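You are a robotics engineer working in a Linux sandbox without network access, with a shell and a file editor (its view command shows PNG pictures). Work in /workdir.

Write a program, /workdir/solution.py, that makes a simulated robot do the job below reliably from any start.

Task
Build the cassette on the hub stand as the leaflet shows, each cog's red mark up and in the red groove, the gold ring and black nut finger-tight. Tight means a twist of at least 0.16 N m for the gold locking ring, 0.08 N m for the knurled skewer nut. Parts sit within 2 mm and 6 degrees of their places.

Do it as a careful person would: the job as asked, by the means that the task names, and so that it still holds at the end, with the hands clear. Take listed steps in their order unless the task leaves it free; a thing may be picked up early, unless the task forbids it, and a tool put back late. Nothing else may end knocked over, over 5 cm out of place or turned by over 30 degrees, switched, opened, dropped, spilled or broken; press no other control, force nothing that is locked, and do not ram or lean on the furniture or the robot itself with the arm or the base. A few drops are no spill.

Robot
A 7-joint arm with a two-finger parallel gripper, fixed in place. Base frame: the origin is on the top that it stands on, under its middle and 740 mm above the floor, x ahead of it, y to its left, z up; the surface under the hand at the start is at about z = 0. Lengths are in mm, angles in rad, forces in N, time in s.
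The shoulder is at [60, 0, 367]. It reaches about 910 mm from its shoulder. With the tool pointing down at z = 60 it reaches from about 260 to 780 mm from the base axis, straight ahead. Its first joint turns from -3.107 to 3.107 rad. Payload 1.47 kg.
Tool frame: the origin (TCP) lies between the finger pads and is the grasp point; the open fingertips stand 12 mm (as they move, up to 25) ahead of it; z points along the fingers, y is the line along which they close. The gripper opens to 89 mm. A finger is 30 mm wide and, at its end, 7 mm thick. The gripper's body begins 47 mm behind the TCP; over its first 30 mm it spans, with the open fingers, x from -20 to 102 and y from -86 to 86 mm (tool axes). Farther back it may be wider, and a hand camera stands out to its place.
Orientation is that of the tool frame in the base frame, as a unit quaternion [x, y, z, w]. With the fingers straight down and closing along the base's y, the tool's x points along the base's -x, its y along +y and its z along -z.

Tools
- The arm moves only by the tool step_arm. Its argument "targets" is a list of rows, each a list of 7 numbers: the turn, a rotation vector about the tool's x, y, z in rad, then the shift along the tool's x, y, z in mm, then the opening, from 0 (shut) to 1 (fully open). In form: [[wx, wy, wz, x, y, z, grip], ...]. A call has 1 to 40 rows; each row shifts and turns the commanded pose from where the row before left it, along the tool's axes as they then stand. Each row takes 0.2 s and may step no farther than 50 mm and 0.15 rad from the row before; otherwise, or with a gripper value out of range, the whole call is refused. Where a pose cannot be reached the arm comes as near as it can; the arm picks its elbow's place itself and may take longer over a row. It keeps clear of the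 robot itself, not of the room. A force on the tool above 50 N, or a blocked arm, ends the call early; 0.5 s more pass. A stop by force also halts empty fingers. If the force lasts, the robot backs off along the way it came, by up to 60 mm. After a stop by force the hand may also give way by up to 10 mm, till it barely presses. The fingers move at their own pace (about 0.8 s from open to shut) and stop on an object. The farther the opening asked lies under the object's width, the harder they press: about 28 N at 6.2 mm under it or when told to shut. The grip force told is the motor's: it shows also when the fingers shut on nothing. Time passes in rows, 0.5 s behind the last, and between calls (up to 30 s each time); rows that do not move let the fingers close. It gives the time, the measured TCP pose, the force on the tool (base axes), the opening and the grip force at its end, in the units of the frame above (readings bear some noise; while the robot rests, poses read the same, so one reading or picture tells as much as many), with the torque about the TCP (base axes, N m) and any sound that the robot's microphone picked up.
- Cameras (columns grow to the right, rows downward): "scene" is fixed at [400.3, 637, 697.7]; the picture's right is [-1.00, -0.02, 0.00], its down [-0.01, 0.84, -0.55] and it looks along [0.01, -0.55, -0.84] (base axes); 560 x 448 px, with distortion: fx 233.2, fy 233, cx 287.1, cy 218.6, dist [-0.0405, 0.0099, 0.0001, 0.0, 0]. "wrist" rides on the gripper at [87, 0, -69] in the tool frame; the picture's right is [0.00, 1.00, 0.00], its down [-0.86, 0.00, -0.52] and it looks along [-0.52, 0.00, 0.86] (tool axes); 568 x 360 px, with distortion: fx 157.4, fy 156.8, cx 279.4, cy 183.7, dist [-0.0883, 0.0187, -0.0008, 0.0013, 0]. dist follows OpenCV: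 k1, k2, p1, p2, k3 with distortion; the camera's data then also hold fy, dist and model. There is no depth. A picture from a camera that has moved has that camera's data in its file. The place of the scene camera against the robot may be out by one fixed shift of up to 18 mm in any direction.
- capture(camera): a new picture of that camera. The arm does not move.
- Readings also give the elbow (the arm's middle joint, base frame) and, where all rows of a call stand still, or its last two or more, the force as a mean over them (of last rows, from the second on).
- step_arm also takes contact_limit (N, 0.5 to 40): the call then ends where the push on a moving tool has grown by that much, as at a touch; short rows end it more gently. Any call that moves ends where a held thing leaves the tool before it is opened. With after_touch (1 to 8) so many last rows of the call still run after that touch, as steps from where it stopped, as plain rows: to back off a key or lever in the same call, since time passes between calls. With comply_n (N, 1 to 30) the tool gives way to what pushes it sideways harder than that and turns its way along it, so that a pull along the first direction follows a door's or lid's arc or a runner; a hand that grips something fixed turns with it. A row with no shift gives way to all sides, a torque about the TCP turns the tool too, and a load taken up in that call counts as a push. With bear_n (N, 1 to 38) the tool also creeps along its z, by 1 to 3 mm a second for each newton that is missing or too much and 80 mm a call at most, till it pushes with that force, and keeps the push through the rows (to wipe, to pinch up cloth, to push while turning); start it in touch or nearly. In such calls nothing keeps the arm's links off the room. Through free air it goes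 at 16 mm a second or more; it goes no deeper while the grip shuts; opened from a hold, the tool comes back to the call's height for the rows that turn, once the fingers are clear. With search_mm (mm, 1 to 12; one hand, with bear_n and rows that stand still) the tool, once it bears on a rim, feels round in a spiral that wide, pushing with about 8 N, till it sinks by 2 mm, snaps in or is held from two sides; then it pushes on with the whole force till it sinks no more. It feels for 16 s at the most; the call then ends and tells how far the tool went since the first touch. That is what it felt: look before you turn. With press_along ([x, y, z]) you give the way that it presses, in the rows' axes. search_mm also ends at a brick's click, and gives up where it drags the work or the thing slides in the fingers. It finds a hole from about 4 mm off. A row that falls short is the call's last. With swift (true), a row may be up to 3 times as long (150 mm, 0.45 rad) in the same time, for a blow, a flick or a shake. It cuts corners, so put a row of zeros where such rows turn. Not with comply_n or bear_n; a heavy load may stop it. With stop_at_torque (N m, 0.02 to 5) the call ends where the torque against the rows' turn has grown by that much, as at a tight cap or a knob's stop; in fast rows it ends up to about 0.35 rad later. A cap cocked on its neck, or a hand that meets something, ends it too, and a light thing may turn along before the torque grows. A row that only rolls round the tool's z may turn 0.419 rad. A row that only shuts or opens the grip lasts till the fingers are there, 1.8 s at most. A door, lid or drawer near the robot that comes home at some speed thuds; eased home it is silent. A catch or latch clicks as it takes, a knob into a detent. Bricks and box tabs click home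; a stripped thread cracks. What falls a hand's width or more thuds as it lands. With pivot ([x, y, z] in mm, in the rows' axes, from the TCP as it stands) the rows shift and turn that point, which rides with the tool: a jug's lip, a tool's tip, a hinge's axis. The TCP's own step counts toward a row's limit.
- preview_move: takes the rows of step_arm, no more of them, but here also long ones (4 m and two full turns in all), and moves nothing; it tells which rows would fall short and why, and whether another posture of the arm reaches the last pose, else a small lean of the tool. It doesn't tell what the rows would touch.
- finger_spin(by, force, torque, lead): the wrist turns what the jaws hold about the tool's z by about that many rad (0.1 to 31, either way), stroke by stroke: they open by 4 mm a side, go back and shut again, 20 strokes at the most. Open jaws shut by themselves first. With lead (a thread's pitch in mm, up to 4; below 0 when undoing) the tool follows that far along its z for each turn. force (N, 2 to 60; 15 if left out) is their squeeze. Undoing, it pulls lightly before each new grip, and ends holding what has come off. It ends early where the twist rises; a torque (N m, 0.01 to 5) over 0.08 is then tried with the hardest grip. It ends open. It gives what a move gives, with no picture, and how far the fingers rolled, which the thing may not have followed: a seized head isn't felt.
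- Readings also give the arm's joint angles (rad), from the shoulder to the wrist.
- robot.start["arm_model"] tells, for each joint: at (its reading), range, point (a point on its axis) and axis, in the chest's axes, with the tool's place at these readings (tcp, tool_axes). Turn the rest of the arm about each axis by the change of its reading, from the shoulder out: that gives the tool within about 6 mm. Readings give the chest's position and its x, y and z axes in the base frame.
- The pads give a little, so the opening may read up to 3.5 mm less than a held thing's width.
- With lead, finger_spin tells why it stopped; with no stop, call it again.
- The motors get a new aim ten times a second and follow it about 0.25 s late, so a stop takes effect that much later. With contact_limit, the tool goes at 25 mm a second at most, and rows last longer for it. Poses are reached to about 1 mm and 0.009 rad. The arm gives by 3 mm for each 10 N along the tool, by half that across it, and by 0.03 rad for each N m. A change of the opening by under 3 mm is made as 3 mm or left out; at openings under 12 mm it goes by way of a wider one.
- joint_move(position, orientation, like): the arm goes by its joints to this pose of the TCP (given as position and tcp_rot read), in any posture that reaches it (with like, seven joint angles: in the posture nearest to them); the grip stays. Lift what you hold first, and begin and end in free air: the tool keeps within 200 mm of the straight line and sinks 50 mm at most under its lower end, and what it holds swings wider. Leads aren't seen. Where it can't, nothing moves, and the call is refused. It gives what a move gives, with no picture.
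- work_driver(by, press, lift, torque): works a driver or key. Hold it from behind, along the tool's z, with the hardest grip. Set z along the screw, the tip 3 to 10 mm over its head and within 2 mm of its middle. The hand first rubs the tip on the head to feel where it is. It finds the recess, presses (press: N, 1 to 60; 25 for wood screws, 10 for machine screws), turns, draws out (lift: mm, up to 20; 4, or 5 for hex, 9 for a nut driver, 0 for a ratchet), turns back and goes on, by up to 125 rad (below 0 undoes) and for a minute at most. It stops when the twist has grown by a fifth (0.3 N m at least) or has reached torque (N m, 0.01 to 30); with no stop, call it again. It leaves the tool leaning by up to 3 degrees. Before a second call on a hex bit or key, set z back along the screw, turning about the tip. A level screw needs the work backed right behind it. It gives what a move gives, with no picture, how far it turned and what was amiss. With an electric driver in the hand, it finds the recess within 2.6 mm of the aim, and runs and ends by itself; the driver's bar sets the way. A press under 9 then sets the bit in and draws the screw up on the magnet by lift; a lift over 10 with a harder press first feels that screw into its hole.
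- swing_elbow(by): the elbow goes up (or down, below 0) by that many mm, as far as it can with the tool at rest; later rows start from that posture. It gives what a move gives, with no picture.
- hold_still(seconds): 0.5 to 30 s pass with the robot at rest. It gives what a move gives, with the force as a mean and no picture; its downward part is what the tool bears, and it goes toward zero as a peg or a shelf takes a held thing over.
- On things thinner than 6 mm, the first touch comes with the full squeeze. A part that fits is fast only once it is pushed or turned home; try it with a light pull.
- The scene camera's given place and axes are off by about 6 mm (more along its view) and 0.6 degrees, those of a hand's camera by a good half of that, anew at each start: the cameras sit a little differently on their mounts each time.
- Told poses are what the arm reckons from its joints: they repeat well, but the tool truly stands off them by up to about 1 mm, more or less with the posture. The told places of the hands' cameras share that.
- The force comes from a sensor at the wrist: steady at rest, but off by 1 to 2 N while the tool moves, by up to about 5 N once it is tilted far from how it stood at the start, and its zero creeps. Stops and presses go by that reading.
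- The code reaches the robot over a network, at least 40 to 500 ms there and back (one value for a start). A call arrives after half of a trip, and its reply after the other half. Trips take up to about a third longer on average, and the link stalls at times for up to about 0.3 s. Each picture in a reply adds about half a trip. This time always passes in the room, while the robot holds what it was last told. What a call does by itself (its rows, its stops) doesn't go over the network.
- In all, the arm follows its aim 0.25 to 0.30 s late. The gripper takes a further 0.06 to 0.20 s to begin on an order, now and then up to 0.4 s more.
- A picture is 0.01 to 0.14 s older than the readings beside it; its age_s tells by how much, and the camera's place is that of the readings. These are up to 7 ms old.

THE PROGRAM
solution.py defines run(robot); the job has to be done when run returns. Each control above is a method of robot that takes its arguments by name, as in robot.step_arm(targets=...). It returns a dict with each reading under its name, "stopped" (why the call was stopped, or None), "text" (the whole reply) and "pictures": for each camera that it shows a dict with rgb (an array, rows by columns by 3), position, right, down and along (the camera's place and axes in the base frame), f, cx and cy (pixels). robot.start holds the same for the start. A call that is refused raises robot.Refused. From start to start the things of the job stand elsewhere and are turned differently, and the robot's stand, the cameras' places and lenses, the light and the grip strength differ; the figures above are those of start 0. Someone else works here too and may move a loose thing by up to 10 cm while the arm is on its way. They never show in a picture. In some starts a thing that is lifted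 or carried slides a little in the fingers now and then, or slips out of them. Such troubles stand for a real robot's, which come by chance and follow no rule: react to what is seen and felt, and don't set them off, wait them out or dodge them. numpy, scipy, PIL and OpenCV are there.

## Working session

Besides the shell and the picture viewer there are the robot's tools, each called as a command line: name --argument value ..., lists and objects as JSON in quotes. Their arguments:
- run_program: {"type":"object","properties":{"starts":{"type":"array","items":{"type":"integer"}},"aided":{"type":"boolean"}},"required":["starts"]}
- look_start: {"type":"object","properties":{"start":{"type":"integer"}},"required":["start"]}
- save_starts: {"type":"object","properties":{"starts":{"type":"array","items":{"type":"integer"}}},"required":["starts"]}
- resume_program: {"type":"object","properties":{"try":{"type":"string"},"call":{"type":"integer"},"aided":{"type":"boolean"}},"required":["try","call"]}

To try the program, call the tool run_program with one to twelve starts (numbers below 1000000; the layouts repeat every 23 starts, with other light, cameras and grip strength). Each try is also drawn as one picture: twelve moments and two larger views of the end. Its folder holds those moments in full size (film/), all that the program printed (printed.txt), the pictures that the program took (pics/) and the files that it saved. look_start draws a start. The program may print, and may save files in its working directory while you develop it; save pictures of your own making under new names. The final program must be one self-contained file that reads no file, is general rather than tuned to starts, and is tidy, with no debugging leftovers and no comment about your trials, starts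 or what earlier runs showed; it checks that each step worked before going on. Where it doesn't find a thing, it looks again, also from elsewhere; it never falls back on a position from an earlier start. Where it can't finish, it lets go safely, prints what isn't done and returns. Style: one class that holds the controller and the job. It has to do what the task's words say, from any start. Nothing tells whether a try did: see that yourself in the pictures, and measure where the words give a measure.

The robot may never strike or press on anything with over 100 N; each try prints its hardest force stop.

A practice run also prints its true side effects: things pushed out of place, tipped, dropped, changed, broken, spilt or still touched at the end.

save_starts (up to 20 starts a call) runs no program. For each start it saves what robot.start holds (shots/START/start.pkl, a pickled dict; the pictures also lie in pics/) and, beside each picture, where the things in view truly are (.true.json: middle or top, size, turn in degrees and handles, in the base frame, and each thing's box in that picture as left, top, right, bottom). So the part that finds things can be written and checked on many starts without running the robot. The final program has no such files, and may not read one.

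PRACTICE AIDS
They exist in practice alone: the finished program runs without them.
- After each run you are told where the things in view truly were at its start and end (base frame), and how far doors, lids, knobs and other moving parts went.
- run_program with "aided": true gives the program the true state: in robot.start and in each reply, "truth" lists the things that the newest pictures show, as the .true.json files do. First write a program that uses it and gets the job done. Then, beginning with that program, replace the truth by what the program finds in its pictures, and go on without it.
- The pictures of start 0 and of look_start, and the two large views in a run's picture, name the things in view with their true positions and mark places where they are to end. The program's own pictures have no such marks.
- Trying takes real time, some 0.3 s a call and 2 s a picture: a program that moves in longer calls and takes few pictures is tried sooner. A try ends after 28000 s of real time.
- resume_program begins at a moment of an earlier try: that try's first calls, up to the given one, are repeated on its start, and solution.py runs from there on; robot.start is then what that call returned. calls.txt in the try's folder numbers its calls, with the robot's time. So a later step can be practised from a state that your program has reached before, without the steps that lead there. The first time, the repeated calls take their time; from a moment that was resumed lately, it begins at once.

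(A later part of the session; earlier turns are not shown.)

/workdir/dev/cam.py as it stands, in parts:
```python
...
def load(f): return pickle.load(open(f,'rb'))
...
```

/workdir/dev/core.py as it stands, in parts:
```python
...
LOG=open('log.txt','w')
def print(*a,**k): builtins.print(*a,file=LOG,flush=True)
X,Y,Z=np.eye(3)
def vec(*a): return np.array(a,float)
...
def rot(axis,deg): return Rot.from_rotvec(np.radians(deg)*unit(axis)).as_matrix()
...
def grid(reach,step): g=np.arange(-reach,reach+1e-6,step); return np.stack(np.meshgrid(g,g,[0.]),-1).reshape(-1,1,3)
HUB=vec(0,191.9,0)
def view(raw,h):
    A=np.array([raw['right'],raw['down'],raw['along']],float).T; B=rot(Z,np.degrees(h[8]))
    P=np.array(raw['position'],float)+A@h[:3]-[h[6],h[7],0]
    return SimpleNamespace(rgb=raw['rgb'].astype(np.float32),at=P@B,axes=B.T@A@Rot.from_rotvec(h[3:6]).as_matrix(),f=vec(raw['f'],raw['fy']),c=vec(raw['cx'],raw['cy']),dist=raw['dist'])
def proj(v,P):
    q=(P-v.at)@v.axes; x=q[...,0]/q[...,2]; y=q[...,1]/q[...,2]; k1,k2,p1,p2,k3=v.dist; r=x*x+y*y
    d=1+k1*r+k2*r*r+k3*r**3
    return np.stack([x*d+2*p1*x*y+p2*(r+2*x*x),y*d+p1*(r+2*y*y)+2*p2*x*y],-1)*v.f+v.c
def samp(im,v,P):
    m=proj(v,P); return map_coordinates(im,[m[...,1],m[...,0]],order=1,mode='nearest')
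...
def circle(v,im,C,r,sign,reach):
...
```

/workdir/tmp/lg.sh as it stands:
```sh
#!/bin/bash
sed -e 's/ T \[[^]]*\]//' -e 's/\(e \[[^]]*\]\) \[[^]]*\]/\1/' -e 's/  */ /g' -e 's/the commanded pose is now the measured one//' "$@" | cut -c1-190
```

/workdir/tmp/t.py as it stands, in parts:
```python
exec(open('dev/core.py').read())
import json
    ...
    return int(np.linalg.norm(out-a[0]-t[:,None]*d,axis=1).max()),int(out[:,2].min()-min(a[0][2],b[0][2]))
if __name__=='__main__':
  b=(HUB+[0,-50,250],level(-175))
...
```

```bash
cd /workdir && grep -l -i "spacer" runs/020_*/printed.txt; for s in 1 3 6 8; do echo == $s; tmp/lg.sh runs/020_start$s/printed.txt | head -16; done; ls runs/020_start8
```

```text
runs/020_start1/printed.txt
runs/020_start10/printed.txt
runs/020_start8/printed.txt
== 1
cal [0.3145, 2.6831, -2.4357, -0.0019, 0.0059, 0.0045, 548.2318, -230.1544, -0.023] 0.10070992161001868
SPACER 0 0 0 0
 at t 20.4 P [229.24 -0.38 43.1 ] e [ 0.3 -0.4 0.8] F [-0.2 -0. 0.1] g 54.0 0.1 
 grip t 22.2 P [229.13 0.12 42.9 ] e [0.2 0.1 0.6] F [0.5 1.1 0.1] g 41.2 22.0 
 tilted t 26.5 P [ 4.37 -0.23 167.4 ] e [ 0.4 -0.2 0.6] F [-0.2 -0. 0.1] g 41.2 20.7 
 truth cog spacer [ 4.3 0.4 167. ] 0.3 14 [161.0, 174.0]
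 side t 28.9 P [ -0.82 -0.45 168.1 ] e [ 0. -0.4 1.3] F [ 0. -0.1 0.1] g 41.2 20.7 STOP
 level t 30.1 P [ -1.93 0.16 163.11] e [0. 0.1 0.5] F [-0.2 0.2 0. ] g 41.2 20.7 
 free t 31.8 P [ -1.13 0.33 161.51] e [0.5 0.1 1. ] F [1.1 2.2 1.9] g 41.2 21.0 
 seat t 33.1 P [ -0.66 0.53 158.63] e [0.9 0.3 0. ] F [1.9 2.2 0.6] g 41.2 20.5 STOP
 truth cog spacer [ -0.6 0.3 159. ] 1.3 16 [151.0, 166.0]
SPACER 1 0 1.3 0
 at t 41.1 P [156.61 0.05 42.5 ] e [ 0.6 0.1 -0.5] F [-0.2 -0.2 0.1] g 54.4 0.1 
 grip t 42.8 P [157.11 0.07 44.4 ] e [1.1 0.1 1.4] F [-0.3 0.1 1.3] g 41.2 21.5 
 tilted t 47.0 P [ 4.3 0.43 167. ] e [0.3 0.4 0.2] F [-0.1 -0. 0.2] g 41.2 21.6 
 truth cog spacer [ 4.4 -0.6 167. ] 0.3 14 [161.0, 174.0]
== 3
cal [1.1309, 5.0086, -1.1258, -0.0026, -0.0019, -0.0034, 574.5039, -113.0771, 0.0527] 0.08143730484769662
FLAT 14
 at t 19.0 P [199.27 79.59 38.7 ] e [ 0.2 -0.6 -0.3] F [-0.2 0.1 0.1] g 72.9 0.1 
 grip t 20.8 P [199.37 79.58 38.9 ] e [ 0.3 -0.6 -0.1] F [-0.3 0.2 0.2] g 60.5 27.4 
 over t 24.6 P [ -0.31 -0.26 172.1 ] e [-0.3 -0.2 0.1] F [-0.2 0.3 -0.5] g 60.5 27.0 
 truth fourteen tooth cog [ 1.6 0.4 172. ] -1.0 2 [170.0, 174.0]
 touch t 28.1 P [ -0.8 -0.03 157.9 ] e [-0.8 0. -0.1] F [ 0. 0.4 -0.2] g 60.5 27.6 
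 truth fourteen tooth cog [ 0.6 0.4 158. ] -1.0 2 [155.0, 160.0]
 search t 50.2 P [ -0.92 -0.03 127.7 ] e [0. 0. 0.] F [ 0.3 -0.1 1.9] g 60.5 26.9 the tool went since the first touch: [-0.3, 0.1, 0.1]
 truth fourteen tooth cog [ 0.7 1.4 129. ] -0.0 1 [127.0, 130.0]
 truth fourteen tooth cog [ 0.6 0.4 127. ] -0.0 0 [126.0, 128.0]
FLAT 12
 at t 56.7 P [-198.76 81.96 43.6 ] e [1.2 2. 0.1] F [-0.2 0.2 0. ] g 64.0 0.0 
 grip t 58.4 P [-198.66 81.96 43.9 ] e [1.3 2. 0.4] F [-0.2 0.1 0.3] g 52.5 27.7 
 over t 62.2 P [ 0.04 2.78 172.61] e [0. 2.7 0.6] F [-0.3 0.3 -0.2] g 52.5 27.9 
 truth twelve tooth cog [ 0.8 3.4 171. ] 1.0 0 [169.0, 174.0]
== 6
cal [2.3869, 4.0258, 1.5933, -0.0073, 0.0012, -0.0007, 532.6031, -115.8516, -0.0806] 0.11736904875527898
RING
 at t 29.8 P [-94.76 70.15 51.8 ] e [ 0.2 0.1 -0.2] F [-0.1 0.2 0.3] g 52.0 0.0 
 grip t 31.4 P [-95.35 70. 52.5 ] e [-0.3 0. 0.5] F [-0.2 0.4 2.2] g 32.0 0.0 
 over t 35.1 P [ -0.2 0.48 177.3 ] e [-0.2 0.5 -0.7] F [-0.3 0.3 0.5] g 32.0 0.1 
 touch t 40.4 P [ 0.54 -0.11 161.3 ] e [ 0.5 -0. 0. ] F [-0.1 0.1 0.9] g 32.3 0.9 STOP
 spin t 53.5 P [ 1.23 -0.64 164.1 ] e [0. 0. 0.] F [-0.5 0.2 0.2] g 27.5 0.1 STOP fingers rolled: 0.209 strokes: 2 stopped: the twist at the wrist rose to the torque asked for
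[ 0.01 0.276 0.147 2.128 -0.059 0.74 0.473]
Traceback (most recent call last):
 File "solution.py", line 246, in run
 s.nut(C[0])
 ~^^^
== 8
cal [1.5705, -0.883, -0.0036, 0.004, 0.0061, -0.0039, 557.9366, -256.8471, -0.0667] 0.11542442291501231
SPACER 0 0 0 0
 at t 23.7 P [227.66 0.12 41.9 ] e [0.6 0.1 0.2] F [ 0.1 -0.2 0.1] g 54.0 0.1 
 grip t 25.7 P [227.3 -0.4 41.6] e [ 0.3 -0.4 -0.1] F [-0. -0.7 0.2] g 41.2 22.2 
 tilted t 30.4 P [ 4.13 0.24 166.82] e [0.1 0.2 0. ] F [-0.1 -0.2 -0.2] g 41.2 20.4 
 truth cog spacer [ 2.3 -0.5 168. ] 3.8 14 [161.0, 175.0]
 side t 33.3 P [ -0.48 -0.07 166.93] e [ 0. -0.1 0.1] F [-0.2 -0.7 -0.4] g 41.2 21.2 STOP
 level t 34.8 P [ -1.37 -0.21 161.99] e [ 0.4 -0.2 -0.6] F [ 0.2 0.1 -0.5] g 41.2 20.5 
 free t 36.0 P [ -1.66 -0.29 161.49] e [-0.5 -0.1 1. ] F [-0.6 -0. 1.7] g 41.2 20.3 
 seat t 37.4 P [ -1.35 0.03 159.3 ] e [-0.2 0.2 0. ] F [-0.2 -0.4 0.5] g 41.2 20.7 STOP
 truth cog spacer [ -3.7 0.1 158. ] 5.8 36 [143.0, 173.0]
COG 32
 at t 46.3 P [196. 251.97 127.6 ] e [-0.3 -0. -0. ] F [-0.2 -0.5 0. ] g 19.9 0.0 
 grip t 48.2 P [195.9 252.07 127.6 ] e [-0.4 0.1 -0. ] F [-0.2 -0.6 -0.1] g 1.6 24.8 
PATH STOP t 50.2 P [196.81 251.93 264.4 ] e [0. 0. 0.] F [-0.1 -0.6 -0.1] g 0.0 21.8 STOP stopped in row 6: the held thing left the tool; 
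 over t 53.8 P [ 0.04 -0.4 249.9 ] e [-0.1 -0.4 -0.1] F [ 0.1 -0.2 0.6] g 0.0 21.5 
c28a.pkl
c28a.png
c28b.pkl
c28b.png
c28c.pkl
c28c.png
c28d.pkl
c28d.png
c32a.pkl
c32a.png
c32b.pkl
c32b.png
c32c.pkl
c32c.png
c32d.pkl
c32d.png
calls.txt
film
film.png
k0.pkl
k0.png
k1.pkl
k1.png
k2.pkl
k2.png
k3.pkl
k3.png
k4.pkl
k4.png
pics
printed.txt
solution.py
sp0a.pkl
sp0a.png
sp0b.pkl
sp0b.png
sp1a.pkl
sp1a.png
sp1b.pkl
sp1b.png
sp2a.pkl
sp2a.png
sp2b.pkl
sp2b.png
state.pkl
```

```bash
cd /workdir; tmp/lg.sh runs/021_start5/log.txt
```

```text
cal [-2.0463, 2.2535, -2.4875, -0.0049, -0.0007, 0.0041, 524.3287, -184.4626, 0.0675] 0.07447669364640319
 at t 20.9 P [ 0.18 0.15 42.5 ] e [ 0.2 0.2 -0.5] F [ 0.4 0.1 -0.1] g 54.0 0.1 
 grip t 22.4 P [ 0.08 0.06 42.7 ] e [ 0.1 0.1 -0.3] F [ 0.3 -0.1 0.1] g 41.2 25.1 
TRIAL 0 0
 A t 28.1 P [ 2.9 2.73 164.5 ] e [0.7 0.6 2. ] F [-0.9 -0.1 3.9] g 41.2 23.4 
 B t 30.0 P [ 2.03 -0.61 162.4 ] e [-0.1 1.6 -0.1] F [-0.1 3. 2. ] g 41.2 23.5 
 C t 31.8 P [ -0.19 -0.19 162.9 ] e [1.9 0.4 0.4] F [ 4.1 1.2 -0.1] g 41.2 23.6 
 D t 33.2 P [ -0.18 0.01 161.1 ] e [1.9 0.6 1.6] F [3.6 0.9 1.1] g 41.2 23.2 
 E t 34.8 P [ -0.3 -0.13 155.1 ] e [-0.4 -0.1 -0.4] F [ 1.1 -0.2 -0.2] g 41.2 23.1 
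 truth cog spacer [ -0.3 1. 155. ] 0.1 5 [152.0, 159.0]
TRIAL 1.3 -1.3
 A t 39.6 P [ 4.02 1.59 163.4 ] e [0.5 0.7 0.9] F [ 0.9 -0.4 2. ] g 41.2 23.5 
 B t 41.4 P [ 2.42 -0.2 161.1 ] e [-1. 3.2 -0.3] F [-1.1 5.4 2.3] g 41.2 23.1 
 C t 43.2 P [ 0.37 -0.27 161.5 ] e [ 1.2 -0. 0.1] F [ 3.1 0.5 -0.8] g 41.2 23.4 
 D t 44.6 P [ 0.1 0.19 158.6 ] e [0.9 0.4 0.2] F [3.2 1. 1.2] g 41.2 23.8 
 E t 46.1 P [ 0.12 0.25 157.4 ] e [-0.3 0.1 3. ] F [-2. -0.1 7.5] g 41.2 23.3 
 truth cog spacer [ -0.3 1. 158. ] 0.1 11 [152.0, 163.0]
TRIAL -1.3 1.3
 A t 50.8 P [ 1.99 2.95 164.4 ] e [ 1. -0.4 1.9] F [-0.4 -1.2 4.9] g 41.2 23.2 
 B t 52.7 P [ 0.78 -0.46 161.9 ] e [-0.1 0.4 -0.5] F [ 0.8 1.3 -0.1] g 41.2 23.5 
 C t 54.5 P [ -0.05 -0.1 162.7 ] e [3.3 0.4 0.3] F [ 7.9 2.2 -2.5] g 41.2 23.2 
 D t 55.9 P [ -0.22 -0.19 161.5 ] e [3.1 0.3 2.1] F [5.5 2.2 1.4] g 41.2 23.5 
 E t 57.6 P [ -0.42 -0.32 154.8 ] e [-0.5 -0.1 -0.6] F [0.7 0.2 0.1] g 41.2 23.1 
 truth cog spacer [ -0.4 0. 155. ] 0.1 4 [152.0, 158.0]
prof 3 t 64.1 P [ 0.88 2.83 164.2 ] e [ 0.8 -0.1 1.7] F [-0.8 0. 5. ] g 41.2 22.9 
prof 1.5 t 68.7 P [ 0.06 0.85 162.4 ] e [ 0.1 -0.6 -0.1] F [ 0.8 -0.9 0.2] g 41.2 23.0 
prof 1 t 73.2 P [ 0.37 0.89 162. ] e [ 0.4 -0. -0.5] F [ 1. -1.2 1. ] g 41.2 23.5 
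prof 0.6 t 77.7 P [ -0.1 0.46 161.4 ] e [-0.1 -0.1 -1.1] F [ 0.4 0. -0.1] g 41.2 23.4 
prof -0.6 t 82.1 P [ 0.05 -0.25 161.1 ] e [ 0.1 0.4 -1.4] F [ 0.1 0.3 -0.2] g 41.2 23.6 
prof -1 t 86.6 P [ -0.06 -0.41 160.7 ] e [-0. 0.6 -1.8] F [0.3 0.9 0.5] g 41.2 22.8 
prof -1.5 t 91.2 P [ 0.6 -0.71 162.4 ] e [ 0.6 0.8 -0.1] F [0.9 1.7 1.4] g 41.2 23.2 
pivot 165 t 95.7 P [ 3.12 0.14 163.5 ] e [ 0.1 0.2 -1.5] F [ 0. -0.3 -0.3] g 41.2 23.4 
pivot 164 t 97.1 P [ 3.32 0.13 163.1 ] e [ 0.3 0.2 -0.9] F [ 0.2 -0.3 1. ] g 41.2 23.4 
pivot 163 t 98.5 P [ 3.29 0.13 163. ] e [0.3 0.2 0. ] F [-0. -0.2 2.3] g 41.2 23.3 
pivot 162 t 99.9 P [ 3.29 0.23 161.7 ] e [ 0.3 0.3 -0.3] F [-0.3 0. 2.7] g 41.2 23.1 
pivot 161 t 101.4 P [ 2.89 0.26 161. ] e [-0.1 0.3 0. ] F [-0.4 0. 3.1] g 41.2 23.5 
 truth cog spacer [ 2.7 0.8 161. ] 0.1 14 [155.0, 168.0]
```

```bash
cd /workdir && python3 -c "
import json
for st in (0,7):
  T=json.load(open(f'shots/{st}/pics/000_scene.true.json'))
  print(T.keys())
  for t in T['things']:
    if t['name']!='cog spacer': print({k:v for k,v in t.items() if k!='box'})
" | cut -c1-220; cat dev/cam.py
```

```text
dict_keys(['time_s', 'things'])
{'name': 'thirty two tooth cog', 'centre': [486.0, 586.0, 78.0], 'size': [133.0, 133.0, 2.0], 'yaw': -139.0, 'tilt': 90, 'foot_top_z': [6.0, 150.0]}
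{'name': 'twenty eight tooth cog', 'centre': [178.0, 316.0, 70.0], 'size': [117.0, 117.0, 2.0], 'yaw': -139.0, 'tilt': 90, 'foot_top_z': [7.0, 133.0]}
{'name': 'twenty four tooth cog', 'centre': [517.0, 551.0, 62.0], 'size': [101.0, 101.0, 2.0], 'yaw': -139.0, 'tilt': 90, 'foot_top_z': [8.0, 117.0]}
{'name': 'twenty one tooth cog', 'centre': [209.0, 280.0, 56.0], 'size': [89.0, 89.0, 2.0], 'yaw': -139.0, 'tilt': 90, 'foot_top_z': [8.0, 104.0]}
{'name': 'eighteen tooth cog', 'centre': [240.0, 245.0, 50.0], 'size': [77.0, 77.0, 2.0], 'yaw': -139.0, 'tilt': 90, 'foot_top_z': [9.0, 92.0]}
{'name': 'sixteen tooth cog', 'centre': [548.0, 515.0, 46.0], 'size': [68.0, 68.0, 2.0], 'yaw': -139.0, 'tilt': 90, 'foot_top_z': [9.0, 83.0]}
{'name': 'fourteen tooth cog', 'centre': [596.0, 454.0, 21.0], 'size': [60.0, 60.0, 2.0], 'yaw': 16.0, 'tilt': 0, 'foot_top_z': [20.0, 22.0]}
{'name': 'twelve tooth cog', 'centre': [295.0, 190.0, 22.0], 'size': [52.0, 52.0, 5.0], 'yaw': 81.0, 'tilt': 0, 'foot_top_z': [20.0, 25.0]}
{'name': 'gold locking ring', 'centre': [381.0, 251.0, 25.0], 'size': [39.0, 39.0, 10.0], 'yaw': 41.0, 'tilt': 0, 'foot_top_z': [20.0, 30.0]}
dict_keys(['time_s', 'things'])
{'name': 'thirty two tooth cog', 'centre': [426.0, 637.0, 78.0], 'size': [133.0, 133.0, 2.0], 'yaw': -130.0, 'tilt': 90, 'foot_top_z': [6.0, 150.0]}
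{'name': 'twenty eight tooth cog', 'centre': [161.0, 324.0, 70.0], 'size': [117.0, 117.0, 2.0], 'yaw': -130.0, 'tilt': 90, 'foot_top_z': [7.0, 133.0]}
{'name': 'twenty four tooth cog', 'centre': [461.0, 607.0, 62.0], 'size': [101.0, 101.0, 2.0], 'yaw': -130.0, 'tilt': 90, 'foot_top_z': [8.0, 117.0]}
{'name': 'twenty one tooth cog', 'centre': [197.0, 294.0, 56.0], 'size': [89.0, 89.0, 2.0], 'yaw': -130.0, 'tilt': 90, 'foot_top_z': [8.0, 104.0]}
{'name': 'eighteen tooth cog', 'centre': [232.0, 264.0, 50.0], 'size': [77.0, 77.0, 2.0], 'yaw': -130.0, 'tilt': 90, 'foot_top_z': [9.0, 92.0]}
{'name': 'sixteen tooth cog', 'centre': [497.0, 577.0, 46.0], 'size': [68.0, 68.0, 2.0], 'yaw': -130.0, 'tilt': 90, 'foot_top_z': [9.0, 83.0]}
{'name': 'fourteen tooth cog', 'centre': [553.0, 523.0, 21.0], 'size': [60.0, 60.0, 2.0], 'yaw': 25.0, 'tilt': 0, 'foot_top_z': [20.0, 22.0]}
{'name': 'twelve tooth cog', 'centre': [295.0, 217.0, 22.0], 'size': [52.0, 52.0, 5.0], 'yaw': 90.0, 'tilt': 0, 'foot_top_z': [20.0, 25.0]}
{'name': 'gold locking ring', 'centre': [371.0, 291.0, 25.0], 'size': [39.0, 39.0, 10.0], 'yaw': 50.0, 'tilt': 0, 'foot_top_z': [20.0, 30.0]}
import numpy as np, cv2, pickle
def K(p): return np.array([[p['f'],0,p['cx']],[0,p['fy'],p['cy']],[0,0,1.]])
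def Rc(p): return np.array([p['right'],p['down'],p['along']],float)
def proj(p,X):
    X=np.asarray(X,float); q=(X-p['position'])@Rc(p).T
    x=q[...,0]/q[...,2]; y=q[...,1]/q[...,2]; k1,k2,p1,p2,k3=p['dist']; r=x*x+y*y
    d=1+k1*r+k2*r*r+k3*r**3
    return np.stack([p['f']*(x*d+2*p1*x*y+p2*(r+2*x*x))+p['cx'],p['fy']*(y*d+p1*(r+2*y*y)+2*p2*x*y)+p['cy']],-1)
def ray(p,uv):
    u=cv2.undistortPointsIter(np.array(uv,float).reshape(-1,1,2),K(p),np.array(p['dist'],float),None,None,(3,50,1e-9)).reshape(-1,2)
    d=np.c_[u,np.ones(len(u))]@Rc(p); return d/np.linalg.norm(d,axis=1)[:,None]
def onz(p,uv,z):
    d=ray(p,uv); return p['position']+d*((z-p['position'][2])/d[:,2])[:,None]
def tri(obs):
    A=np.zeros((3,3));b=np.zeros(3)
    for p,uv in obs:
        d=ray(p,uv)[0]; M=np.eye(3)-np.outer(d,d); A+=M; b+=M@p['position']
    return np.linalg.solve(A,b)
def load(f): return pickle.load(open(f,'rb'))
def rect(p,o,ex,ey,w,h,res):
    u=(np.arange(int(w*res))+.5)/res-w/2; v=(np.arange(int(h*res))+.5)/res-h/2
    X=np.array(o,float)+u[None,:,None]*np.array(ex,float)+v[:,None,None]*np.array(ey,float)
    m=proj(p,X).astype(np.float32)
    return cv2.remap(p['rgb'],m[...,0],m[...,1],cv2.INTER_CUBIC)
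def save(f,im): cv2.imwrite(f,im[:,:,::-1] if im.ndim==3 else im)
```

```bash
cd /workdir && cat tmp/mont.py && python3 tmp/mont.py tmp/m.png 3 1 shots/{0,3,14}/pics/000_scene.png shots/{0,3,14}/pics/000_wrist.png && python3 - <<'E'
import pickle,json,numpy as np
for st in range(23):
    o=pickle.load(open(f'shots/{st}/start.pkl','rb')); T=json.load(open(f'shots/{st}/pics/000_scene.true.json'))['things']
    sp=np.array([t['centre'] for t in T if t['name']=='cog spacer']); d=sp[-1]-sp[0]
    c=sp[-1]-d/np.linalg.norm(d)*234
    print(st,len(sp),c.round(),round(np.degrees(np.arctan2(d[1],d[0]))),'tcp',np.round(o['position']),np.round(o['tcp_rot'],2),'cam',np.round(o['pictures']['scene']['position']),np.round(o['pictures']['scene']['along'],2),round(o['pictures']['scene']['f']),o['chest position'][2])
E
```

```text
import sys,cv2,numpy as np
out=sys.argv[1]; cols=int(sys.argv[2]); sc=float(sys.argv[3])
ims=[cv2.imread(f) for f in sys.argv[4:]]
ims=[cv2.resize(i,None,fx=sc,fy=sc,interpolation=cv2.INTER_CUBIC) for i in ims]
h=max(i.shape[0] for i in ims); w=max(i.shape[1] for i in ims)
ims=[np.pad(i,((0,h-i.shape[0]),(0,w-i.shape[1]),(0,0))) for i in ims]
for i,f in zip(ims,sys.argv[4:]): cv2.putText(i,f.split('/')[-1],(5,15),0,0.5,(0,255,255),1)
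while len(ims)%cols: ims.append(ims[0]*0)
cv2.imwrite(out,np.vstack([np.hstack(ims[i:i+cols]) for i in range(0,len(ims),cols)]))
0 7 [498. 262.  24.] 41 tcp [116. 391. 369.] [0. 1. 0. 0.] cam [400. 637. 698.] [ 0.01 -0.55 -0.84] 233 367.1
1 7 [ 548. -230.   24.] -1 tcp [ 278. -294.  361.] [0. 1. 0. 0.] cam [ 403. -494.  695.] [ 0.14  0.24 -0.96] 251 367.1
2 7 [ 530. -122.   24.] -4 tcp [ 434. -162.  309.] [-0.  1. -0.  0.] cam [ 397. -633.  541.] [-0.11  0.71 -0.7 ] 258 366.9
3 7 [ 575. -112.   24.] 3 tcp [ 454. -247.  353.] [0. 1. 0. 0.] cam [ 405. -484.  540.] [ 0.22  0.66 -0.72] 260 367.0
4 7 [500.  92.  24.] 2 tcp [463.   4. 281.] [0. 1. 0. 0.] cam [404. 484. 540.] [ 0.14 -0.66 -0.74] 286 367.0
5 7 [ 525. -184.   24.] 4 tcp [ 384. -359.  366.] [0. 1. 0. 0.] cam [  56. -631.  544.] [ 0.23  0.78 -0.58] 305 366.9
6 7 [ 533. -117.   24.] -5 tcp [461.  35. 288.] [0. 1. 0. 0.] cam [ 226. -479.  547.] [ 0.27  0.86 -0.43] 265 367.0
7 7 [485. 318.  24.] 50 tcp [178. 453. 320.] [0. 1. 0. 0.] cam [395. 638. 538.] [-0.21 -0.52 -0.82] 256 367.1
8 7 [ 558. -257.   24.] -4 tcp [458. -69. 319.] [-0.  1.  0.  0.] cam [ 230. -492.  698.] [ 0.41  0.35 -0.84] 311 367.1
9 7 [547. 212.  24.] 38 tcp [446. 119. 282.] [ 0.  1.  0. -0.] cam [234. 494. 539.] [ 0.58 -0.24 -0.78] 237 366.9
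10 7 [561. -50.  24.] 3 tcp [346. 126. 368.] [0. 1. 0. 0.] cam [ 398. -630.  706.] [-0.11  0.86 -0.5 ] 277 367.0
11 7 [ 548. -173.   24.] 4 tcp [ 469. -202.  352.] [0. 1. 0. 0.] cam [ 396. -635.  700.] [-0.18  0.64 -0.75] 227 367.0
12 7 [558. -62.  24.] 0 tcp [452. 271. 369.] [-0.  1.  0.  0.] cam [ 406. -480.  547.] [ 0.26  0.85 -0.46] 250 367.1
13 7 [ 528. -149.   24.] -6 tcp [ 352. -225.  298.] [0. 1. 0. 0.] cam [ 233. -635.  705.] [ 0.54  0.64 -0.54] 286 367.0
14 6 [544.  33.  24.] 41 tcp [283. 251. 318.] [0. 1. 0. 0.] cam [  66. -488.  704.] [ 0.66  0.48 -0.58] 307 367.1
15 7 [567. -88.  24.] -2 tcp [ 442. -137.  348.] [ 0.  1. -0.  0.] cam [ 232. -630.  552.] [ 0.5   0.83 -0.24] 229 367.1
16 7 [519. -76.  24.] 6 tcp [ 332. -250.  290.] [0. 1. 0. 0.] cam [ 222. -628.  549.] [ 0.08  0.92 -0.37] 290 367.1
17 7 [534. 137.  24.] 39 tcp [356. 356. 320.] [0. 1. 0. 0.] cam [ 395. -628.  549.] [-0.22  0.9  -0.37] 311 367.2
18 7 [ 580. -169.   24.] 3 tcp [457.  72. 369.] [ 0.  1. -0.  0.] cam [ 401. -480.  545.] [ 0.05  0.85 -0.52] 266 366.9
19 7 [ 535. -222.   24.] 1 tcp [ 342. -316.  314.] [-0.  1. -0.  0.] cam [ 225. -631.  545.] [ 0.21  0.82 -0.54] 300 367.1
20 7 [ 537. -187.   24.] -2 tcp [ 452. -100.  278.] [0. 1. 0. 0.] cam [ 402. -634.  700.] [ 0.08  0.68 -0.72] 312 366.9
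21 7 [516. 225.  24.] 39 tcp [189. 368. 318.] [0. 1. 0. 0.] cam [395. 497. 694.] [-0.21 -0.13 -0.97] 240 367.0
22 7 [ 541. -183.   24.] -4 tcp [ 272. -308.  302.] [0. 1. 0. 0.] cam [ 395. -490.  536.] [-0.2   0.42 -0.89] 237 367.0
```

View /workdir/tmp/m.png

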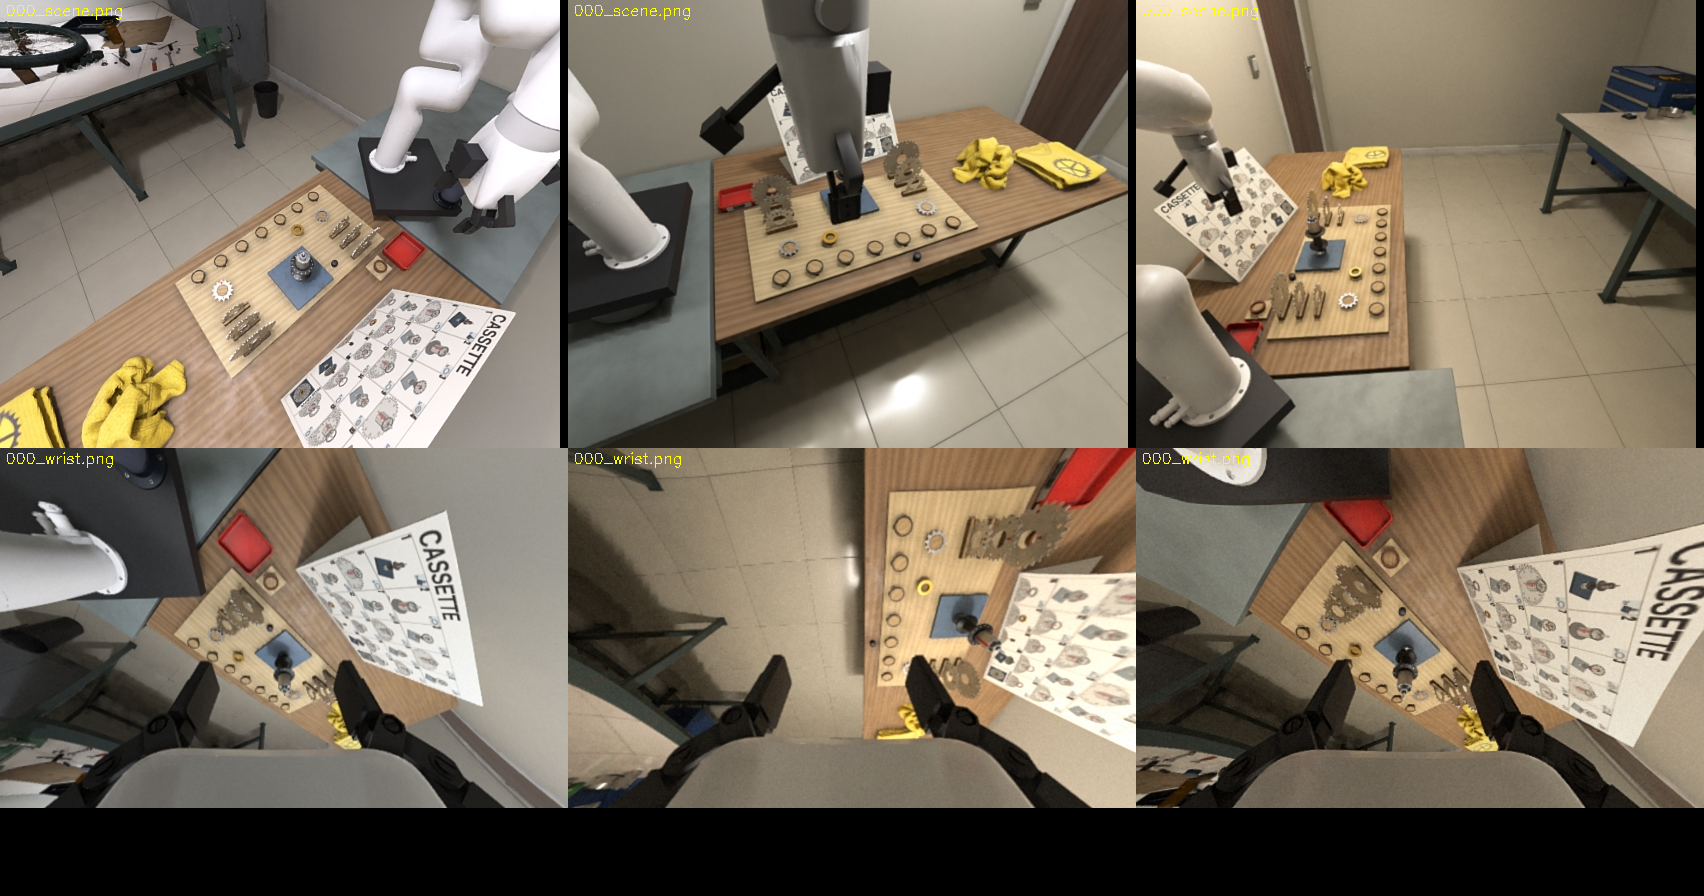

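```bash
cd /workdir && cat > tmp/coarse.py <<'E'
exec(open('dev/core.py').read().replace("def print(*a,**k): builtins.print(*a,file=LOG,flush=True)",""))
import json,time
def sees(v,P):
    q=(P-v.at)@v.axes; m=proj(v,P); u,w=m[...,0],m[...,1]; H,W=v.rgb.shape[:2]
    ok=(q[...,2]>.35*np.linalg.norm(q,axis=-1))&(u>3)&(u<W-4)&(w>3)&(w<H-4)
    return ok&(w<282)&((w<204)|(abs(u-281)<52)|(abs(u-281)>95+(w-204))) if v.wrist else ok
def plan(v,C,half,step):
    g=np.arange(-half,half+1e-6,step); P=C+np.stack(np.meshgrid(g,g,[0.]),-1)[:,:,0]
    m=np.clip(proj(v,P),-9,999).astype(np.float32)
    return cv2.remap(v.rgb,m[...,0],m[...,1],cv2.INTER_LINEAR),sees(v,P),P
def annulus(r0,r1,step,half):
    g=np.arange(-half,half+1e-6,step); d=np.hypot(*np.meshgrid(g,g)); k=((d>=r0)&(d<=r1)).astype(np.float32); return k/k.sum()
def locate(v):
    im,ok,P=plan(v,vec(300,0,23),800,2); L=np.log(im[...,0]+20)
    a,b,c=[cv2.filter2D(L,-1,annulus(*r,2,32)) for r in ((0,13),(17,21),(25,31))]
    ring=np.clip((np.minimum(a,c)-b)/.25,0,1)*ok
    blue=((im[...,2]>1.12*im[...,0]+3)&ok).astype(np.float32)
    plate=cv2.filter2D(blue,-1,annulus(30,70,2,130))-cv2.filter2D(blue,-1,annulus(105,130,2,130))
    best=(0,)
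    for _ in range(3):
        i=np.unravel_index(plate.argmax(),plate.shape); w=plate[i]
        if w<.15: break
        cv2.circle(plate,i[::-1],50,0,-1)
        O=P[i]+grid(44,2)
        for yaw in np.arange(-180,180,.75):
            B=rot(Z,yaw); S=O+(np.outer(np.arange(-3,4),78*X)-HUB)@B.T
            k=np.clip(np.rint((S-P[0,0])/2).astype(int),0,800); sc=ring[k[...,1],k[...,0]].sum(1); j=sc.argmax()
            if sc[j]>best[0]: best=(sc[j],*(O[j,0]-B@HUB)[:2],yaw,w)
    return best
if __name__=='__main__':
  for st in range(23):
    o=pickle.load(open(f'shots/{st}/start.pkl','rb')); T=json.load(open(f'shots/{st}/pics/000_scene.true.json'))['things']
    sp=np.array([t['centre'] for t in T if t['name']=='cog spacer']); d=sp[-1]-sp[0]
    c=sp[-1]-d/np.linalg.norm(d)*234; tr=np.r_[0,c[:2],np.degrees(np.arctan2(d[1],d[0])),0]; out=[]
    for cam in ('scene','wrist'):
        v=view(o['pictures'][cam],np.zeros(9)); v.wrist=cam=='wrist'; t=time.time(); b=locate(v)
        out.append((np.array(b)-tr).round(1).tolist() if len(b)>1 else None)
    print(st,out,round(time.time()-t,2))
E
python3 tmp/coarse.py
```

```text
0 [[7.0, -3.6, -9.9, -0.0, 0.7], [5.7, -1.7, -4.2, 0.7, 0.8]] 0.93
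1 [[7.0, 8.4, -12.3, -0.9, 0.8], [6.3, -7.1, -6.3, -0.2, 0.2]] 0.82
2 [[7.0, 8.9, -3.1, -1.3, 0.7], [7.0, -5.1, -7.1, -1.3, 0.8]] 0.96
3 [[7.0, -1.3, -9.2, -0.1, 0.3], [6.7, -9.3, -3.2, -0.1, 0.5]] 0.78
4 [[7.0, 0.9, -1.3, -0.1, 0.2], [6.9, -5.6, -5.4, -0.8, 0.8]] 0.94
5 [[5.8, -1.5, -33.3, 0.6, 0.8], [6.5, -6.0, 0.5, -0.2, 0.8]] 0.59
6 [[6.7, 10.1, 5.2, 0.3, 0.6], [1.0, 447.1, -538.8, 135.3, 0.2]] 0.7
7 [[7.0, 8.7, -9.1, 0.5, 0.7], [5.4, -9.0, -5.0, -0.3, 0.4]] 0.76
8 [[7.0, 6.9, -6.1, -1.3, 0.8], None] 0.45
9 [None, [4.7, -3.7, -4.7, 0.3, 0.6]] 0.78
10 [[7.0, 10.7, 4.4, -0.2, 0.8], [5.4, -3.3, 2.4, -0.2, 0.7]] 0.98
11 [[7.0, 9.4, -4.3, 0.1, 0.6], None] 0.24
12 [[7.0, 7.5, -1.9, -1.0, 0.7], [1.6, 580.0, -458.1, -180.2, 0.6]] 0.58
13 [None, [7.0, -6.7, -2.1, -1.0, 0.3]] 0.49
14 [None, [4.9, -5.6, -5.2, 0.7, 0.2]] 0.69
15 [[6.8, -21.1, -10.4, 1.6, 0.9], [7.0, -2.6, -6.2, -0.7, 0.8]] 0.98
16 [[7.0, -6.3, -5.8, -1.8, 0.4], [3.0, -0.8, -12.0, -2.5, 0.8]] 0.5
17 [[7.0, 5.0, 6.4, -1.0, 0.7], [6.0, -7.1, -2.0, -0.3, 0.2]] 0.52
18 [None, None] 0.32
19 [[6.7, -1.5, -29.7, 1.0, 0.5], [7.0, 1.5, -1.9, -0.5, 0.5]] 0.74
20 [[7.0, 8.8, -16.1, -1.2, 0.8], None] 0.28
21 [None, [4.7, 2.7, -4.5, 0.8, 0.6]] 0.85
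22 [[7.0, 7.8, 8.4, -1.0, 0.8], None] 0.3
```

```bash
cd /workdir && python3 - <<'E'
s=open('tmp/coarse.py').read()
a=s.index('def locate'); b=s.index("if __name__")
s=s[:a]+'''def locate(v):
    im,ok,P=plan(v,vec(300,0,23),800,2); L=np.log(im+20)
    a,b,c=[cv2.filter2D(L[...,0],-1,annulus(*r,2,32)) for r in ((0,13),(17,21),(25,31))]
    ring=(np.minimum(a,c)-b)*ok
    peaks=np.argwhere((ring>.12)&(ring==cv2.dilate(ring,np.ones((15,15)))))
    peaks=peaks[np.argsort(-ring[tuple(peaks.T)])[:60]]; Q=P[tuple(peaks.T)]
    hue=np.log(v.rgb[...,2]+20)-np.log(v.rgb[...,0]+20)
    row=np.outer(np.arange(-3,4),78*X); best=(0,)
    for p in Q:
        for q in Q[abs(np.linalg.norm(Q-p,axis=1)-156)<9]:
            for k in range(5):
                d=np.linalg.norm(p+np.outer(np.arange(7)-k,(q-p)/2)[:,None]-Q,axis=2); hit=d.min(1)<9
                if hit.sum()<4: continue
                e,o=np.polyfit(row[hit,0],Q[d.argmin(1)[hit]],1); yaw=np.degrees(np.arctan2(e[1],e[0])); B=rot(Z,yaw)
                S=o+(HUB+grid(55,11)[:,0])@B.T
                blue=np.mean((samp(hue,v,S)-np.median(samp(hue,v,o+(row+25*Y+39*X)[:6]@B.T))>.35)&sees(v,S))
                best=max(best,(hit.sum()*(blue>.1)+2*blue,*o[:2],yaw,blue))
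    return best
'''+s[b:]
open('tmp/coarse.py','w').write(s)
E
python3 tmp/coarse.py
```

```text
0 [[8.4, -5.0, -9.3, -0.2, 0.7], [7.6, -3.1, -3.9, 0.6, 0.8]] 0.28
1 [[8.6, 7.4, -10.5, -0.1, 0.8], [7.5, -7.8, -6.5, -0.2, 0.3]] 0.29
2 [[8.8, 9.0, 0.3, -1.0, 0.9], [8.6, -4.7, -5.7, -0.4, 0.8]] 0.26
3 [[7.5, 1.0, -7.8, 0.5, 0.3], [8.6, -9.0, -3.5, -0.4, 0.8]] 0.23
4 [[8.5, 2.2, -0.4, 0.2, 0.7], [8.6, -5.5, -3.5, -0.6, 0.8]] 0.19
5 [[8.7, 16.9, -3.4, -0.1, 0.9], [8.6, -6.3, -0.9, -0.1, 0.8]] 0.21
6 [[8.7, 10.3, 5.7, 0.2, 0.9], [6.6, -9.0, -1.5, 0.3, 0.8]] 0.19
7 [[8.5, 9.7, -8.9, 0.3, 0.8], [7.6, -8.4, -3.5, 0.1, 0.8]] 0.23
8 [[8.6, 7.0, -5.0, -0.4, 0.8], [6.6, 0.5, -3.6, -0.0, 0.8]] 0.23
9 [[8.5, 18.6, -8.9, 1.1, 0.8], [6.5, -5.3, -6.6, 0.5, 0.8]] 0.21
10 [[8.8, 9.2, 6.9, 0.2, 0.9], [8.6, -3.9, 1.7, -0.6, 0.8]] 0.23
11 [[8.7, 9.4, -5.0, -0.1, 0.8], [8.4, 0.6, -1.8, -0.2, 0.7]] 0.27
12 [[8.7, 8.0, 1.1, -0.6, 0.9], [7.6, -5.8, 1.1, -0.1, 0.8]] 0.26
13 [[8.7, -4.2, 2.5, -0.4, 0.9], [8.0, -4.5, -1.5, -0.1, 0.5]] 0.27
14 [[8.7, 60.4, 53.0, -0.1, 0.8], [7.6, 50.5, 45.7, 0.0, 0.8]] 0.28
15 [[8.9, -3.1, 21.5, 1.1, 0.9], [8.5, -3.4, -6.5, 0.1, 0.8]] 0.21
16 [[8.0, -4.0, -3.1, -1.1, 0.5], [6.5, -5.8, -7.7, -0.7, 0.7]] 0.23
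17 [[8.8, 5.6, 6.6, -0.3, 0.9], [7.6, -6.2, -3.1, -0.2, 0.8]] 0.26
18 [[8.7, 2.2, 16.5, -0.1, 0.8], [6.6, -7.1, 0.5, 0.2, 0.8]] 0.21
19 [[8.1, 18.4, -1.1, 0.1, 0.5], [8.1, 1.2, -2.0, 0.2, 0.5]] 0.24
20 [[8.7, 6.6, -13.7, -0.4, 0.8], [8.5, -1.7, -0.8, 0.2, 0.7]] 0.3
21 [[8.6, 18.6, -16.4, -0.4, 0.8], [7.6, 0.8, -3.7, 0.5, 0.8]] 0.3
22 [[8.7, 7.1, 12.0, -0.3, 0.9], [7.2, -6.7, -3.4, -0.5, 0.1]] 0.32
```

```bash
cd /workdir && cat > tmp/nuts.py <<'E'
__name__='x'
exec(open('tmp/coarse.py').read())
ims=[]
for st in range(23):
    o=pickle.load(open(f'shots/{st}/start.pkl','rb'))
    cam='scene'
    v=view(o['pictures'][cam],np.zeros(9)); v.wrist=False; b=locate(v)
    v=view(o['pictures'][cam],np.r_[np.zeros(6),b[1],b[2],np.radians(b[3])]); v.wrist=False
    im,ok,P=plan(v,vec(0,120,22),400,2); im=np.ascontiguousarray(im[::-1][70:330]).astype(np.uint8)
    cv2.putText(im,str(st),(5,15),0,.5,(0,255,255),1); ims.append(im)
ims.append(ims[0]*0)
cv2.imwrite('tmp/m.png',np.vstack([np.hstack(ims[i:i+4]) for i in range(0,24,4)])[...,::-1])
E
python3 tmp/nuts.py
```

```text
(no output)
```

View /workdir/tmp/m.png

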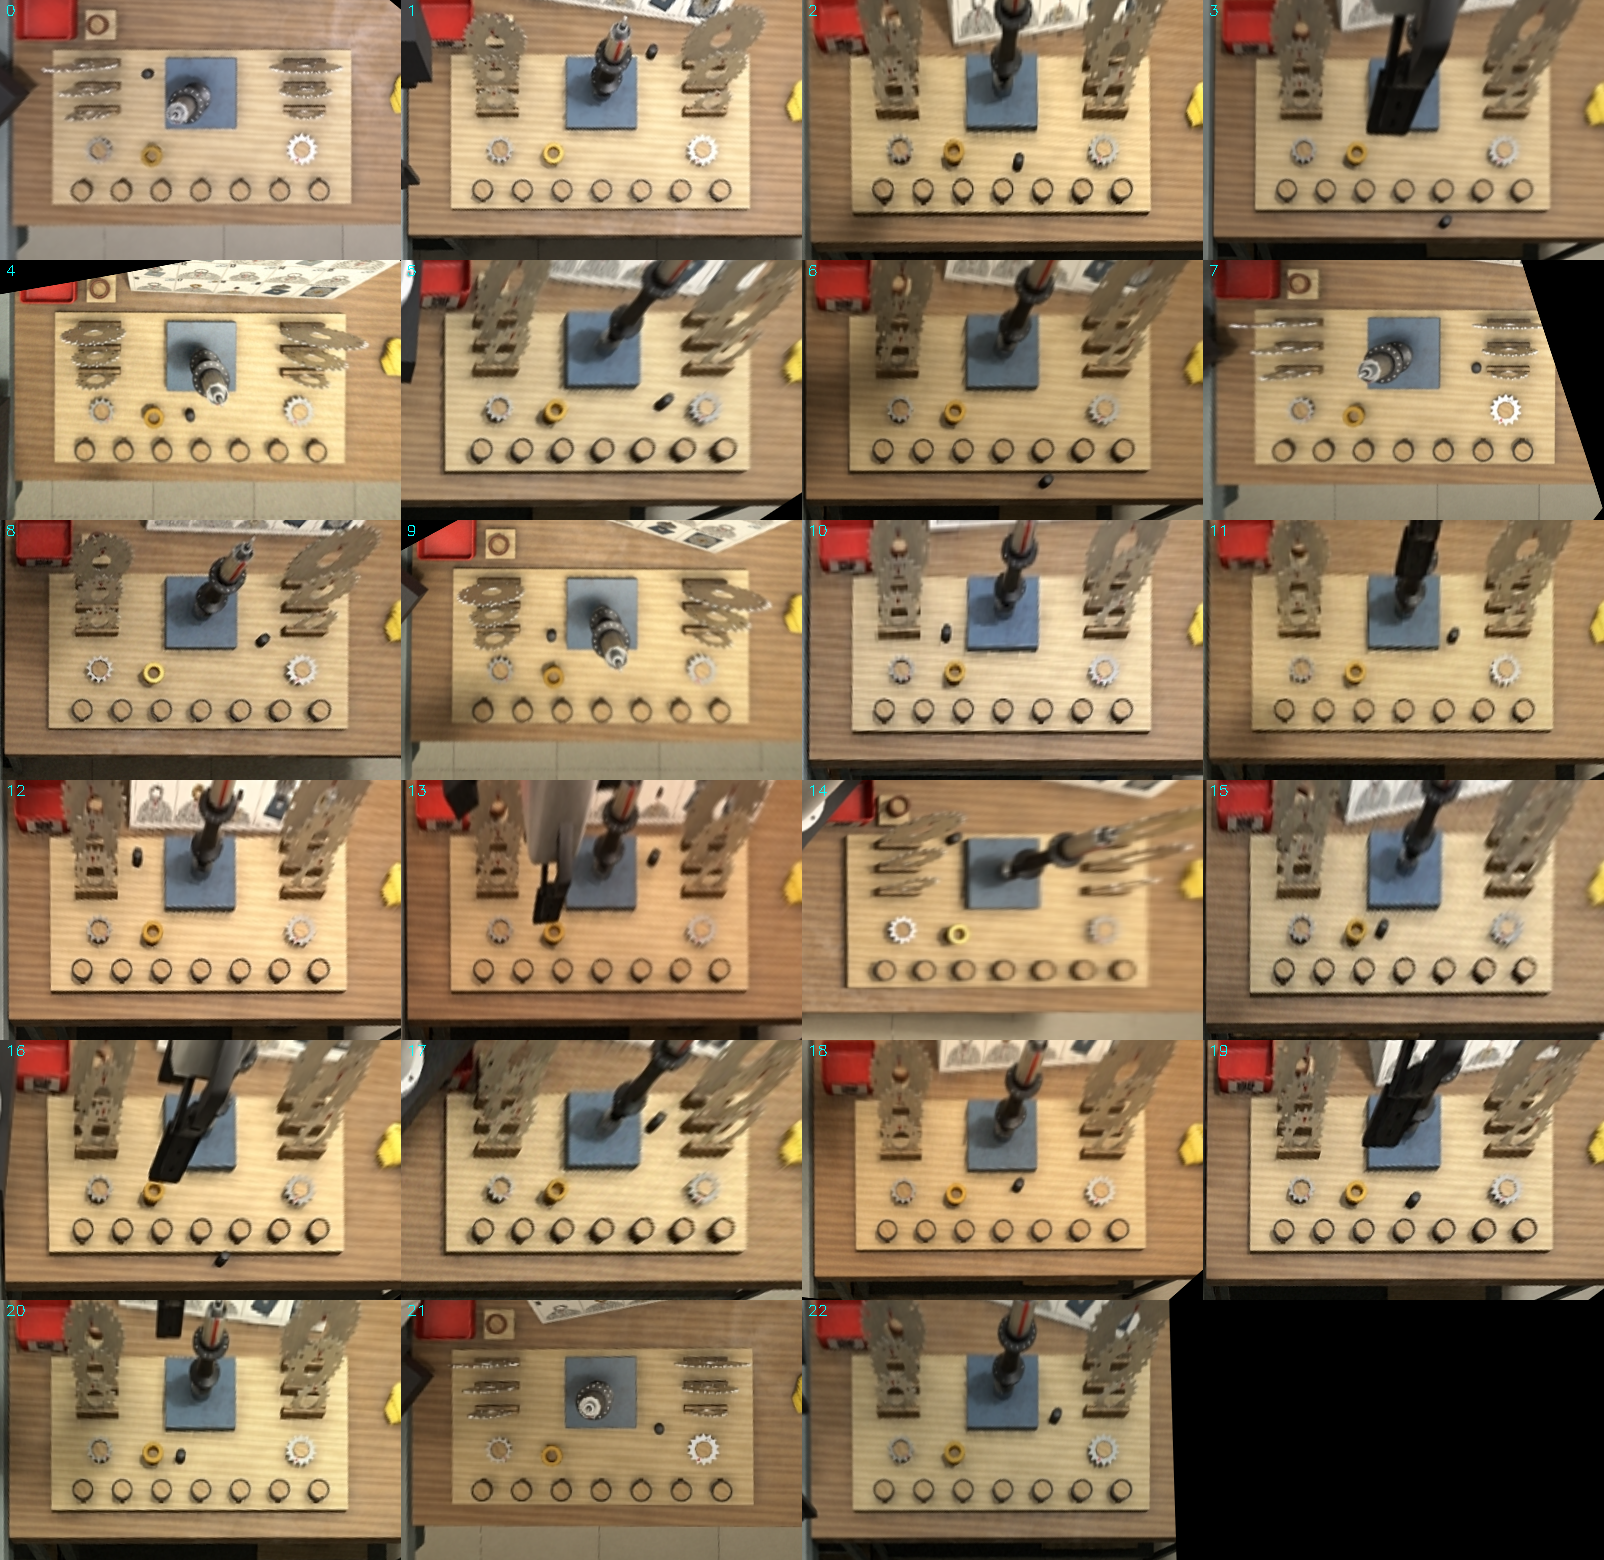

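```bash
cd /workdir && cat runs/02*/log.txt runs/0{19,20}*/printed.txt 2>/dev/null | grep -o " g [0-9.]* [0-9.]* .*[a-z].*" | sed -e 's/^ g [0-9.]* [0-9.]* //' -e 's/[-0-9.]\+/N/g' | sort | uniq -c | sort -rn | cut -c1-420; python3 - <<'E'
import cv2,glob,numpy as np
fs=sorted(glob.glob('runs/02*/c[123]?b.png')); print(fs)
ims=[cv2.resize(cv2.imread(f)[60:290,250:312],None,fx=4,fy=4,interpolation=cv2.INTER_CUBIC) for f in fs if 'c14' not in f and 'c12' not in f]
cv2.imwrite('tmp/m.png',np.hstack(ims))
E
```

```text
      7  the tool went since the first touch: [N, N, N]
      5 STOP the tool went since the first touch: [N, N, N] stopped in row N: it sank and bears again, or is held from two sides; the commanded pose is now the measured one
      5  fingers rolled: N strokes: N
      3  out of reach, approached as far as the arm can: row N (row N: the arm is stretched; short by N mm and N rad)
      1 STOP stopped in row N: the held thing left the tool; the commanded pose is now the measured one
      1 STOP fingers rolled: N strokes: N stopped: the twist at the wrist rose to the torque asked for
      1 STOP fingers rolled: N strokes: N stopped: the grip shut on nothing
['runs/020_start3/c12b.png', 'runs/020_start3/c14b.png', 'runs/020_start8/c28b.png', 'runs/020_start8/c32b.png', 'runs/021_start3/c12b.png', 'runs/021_start7/c18b.png']
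```

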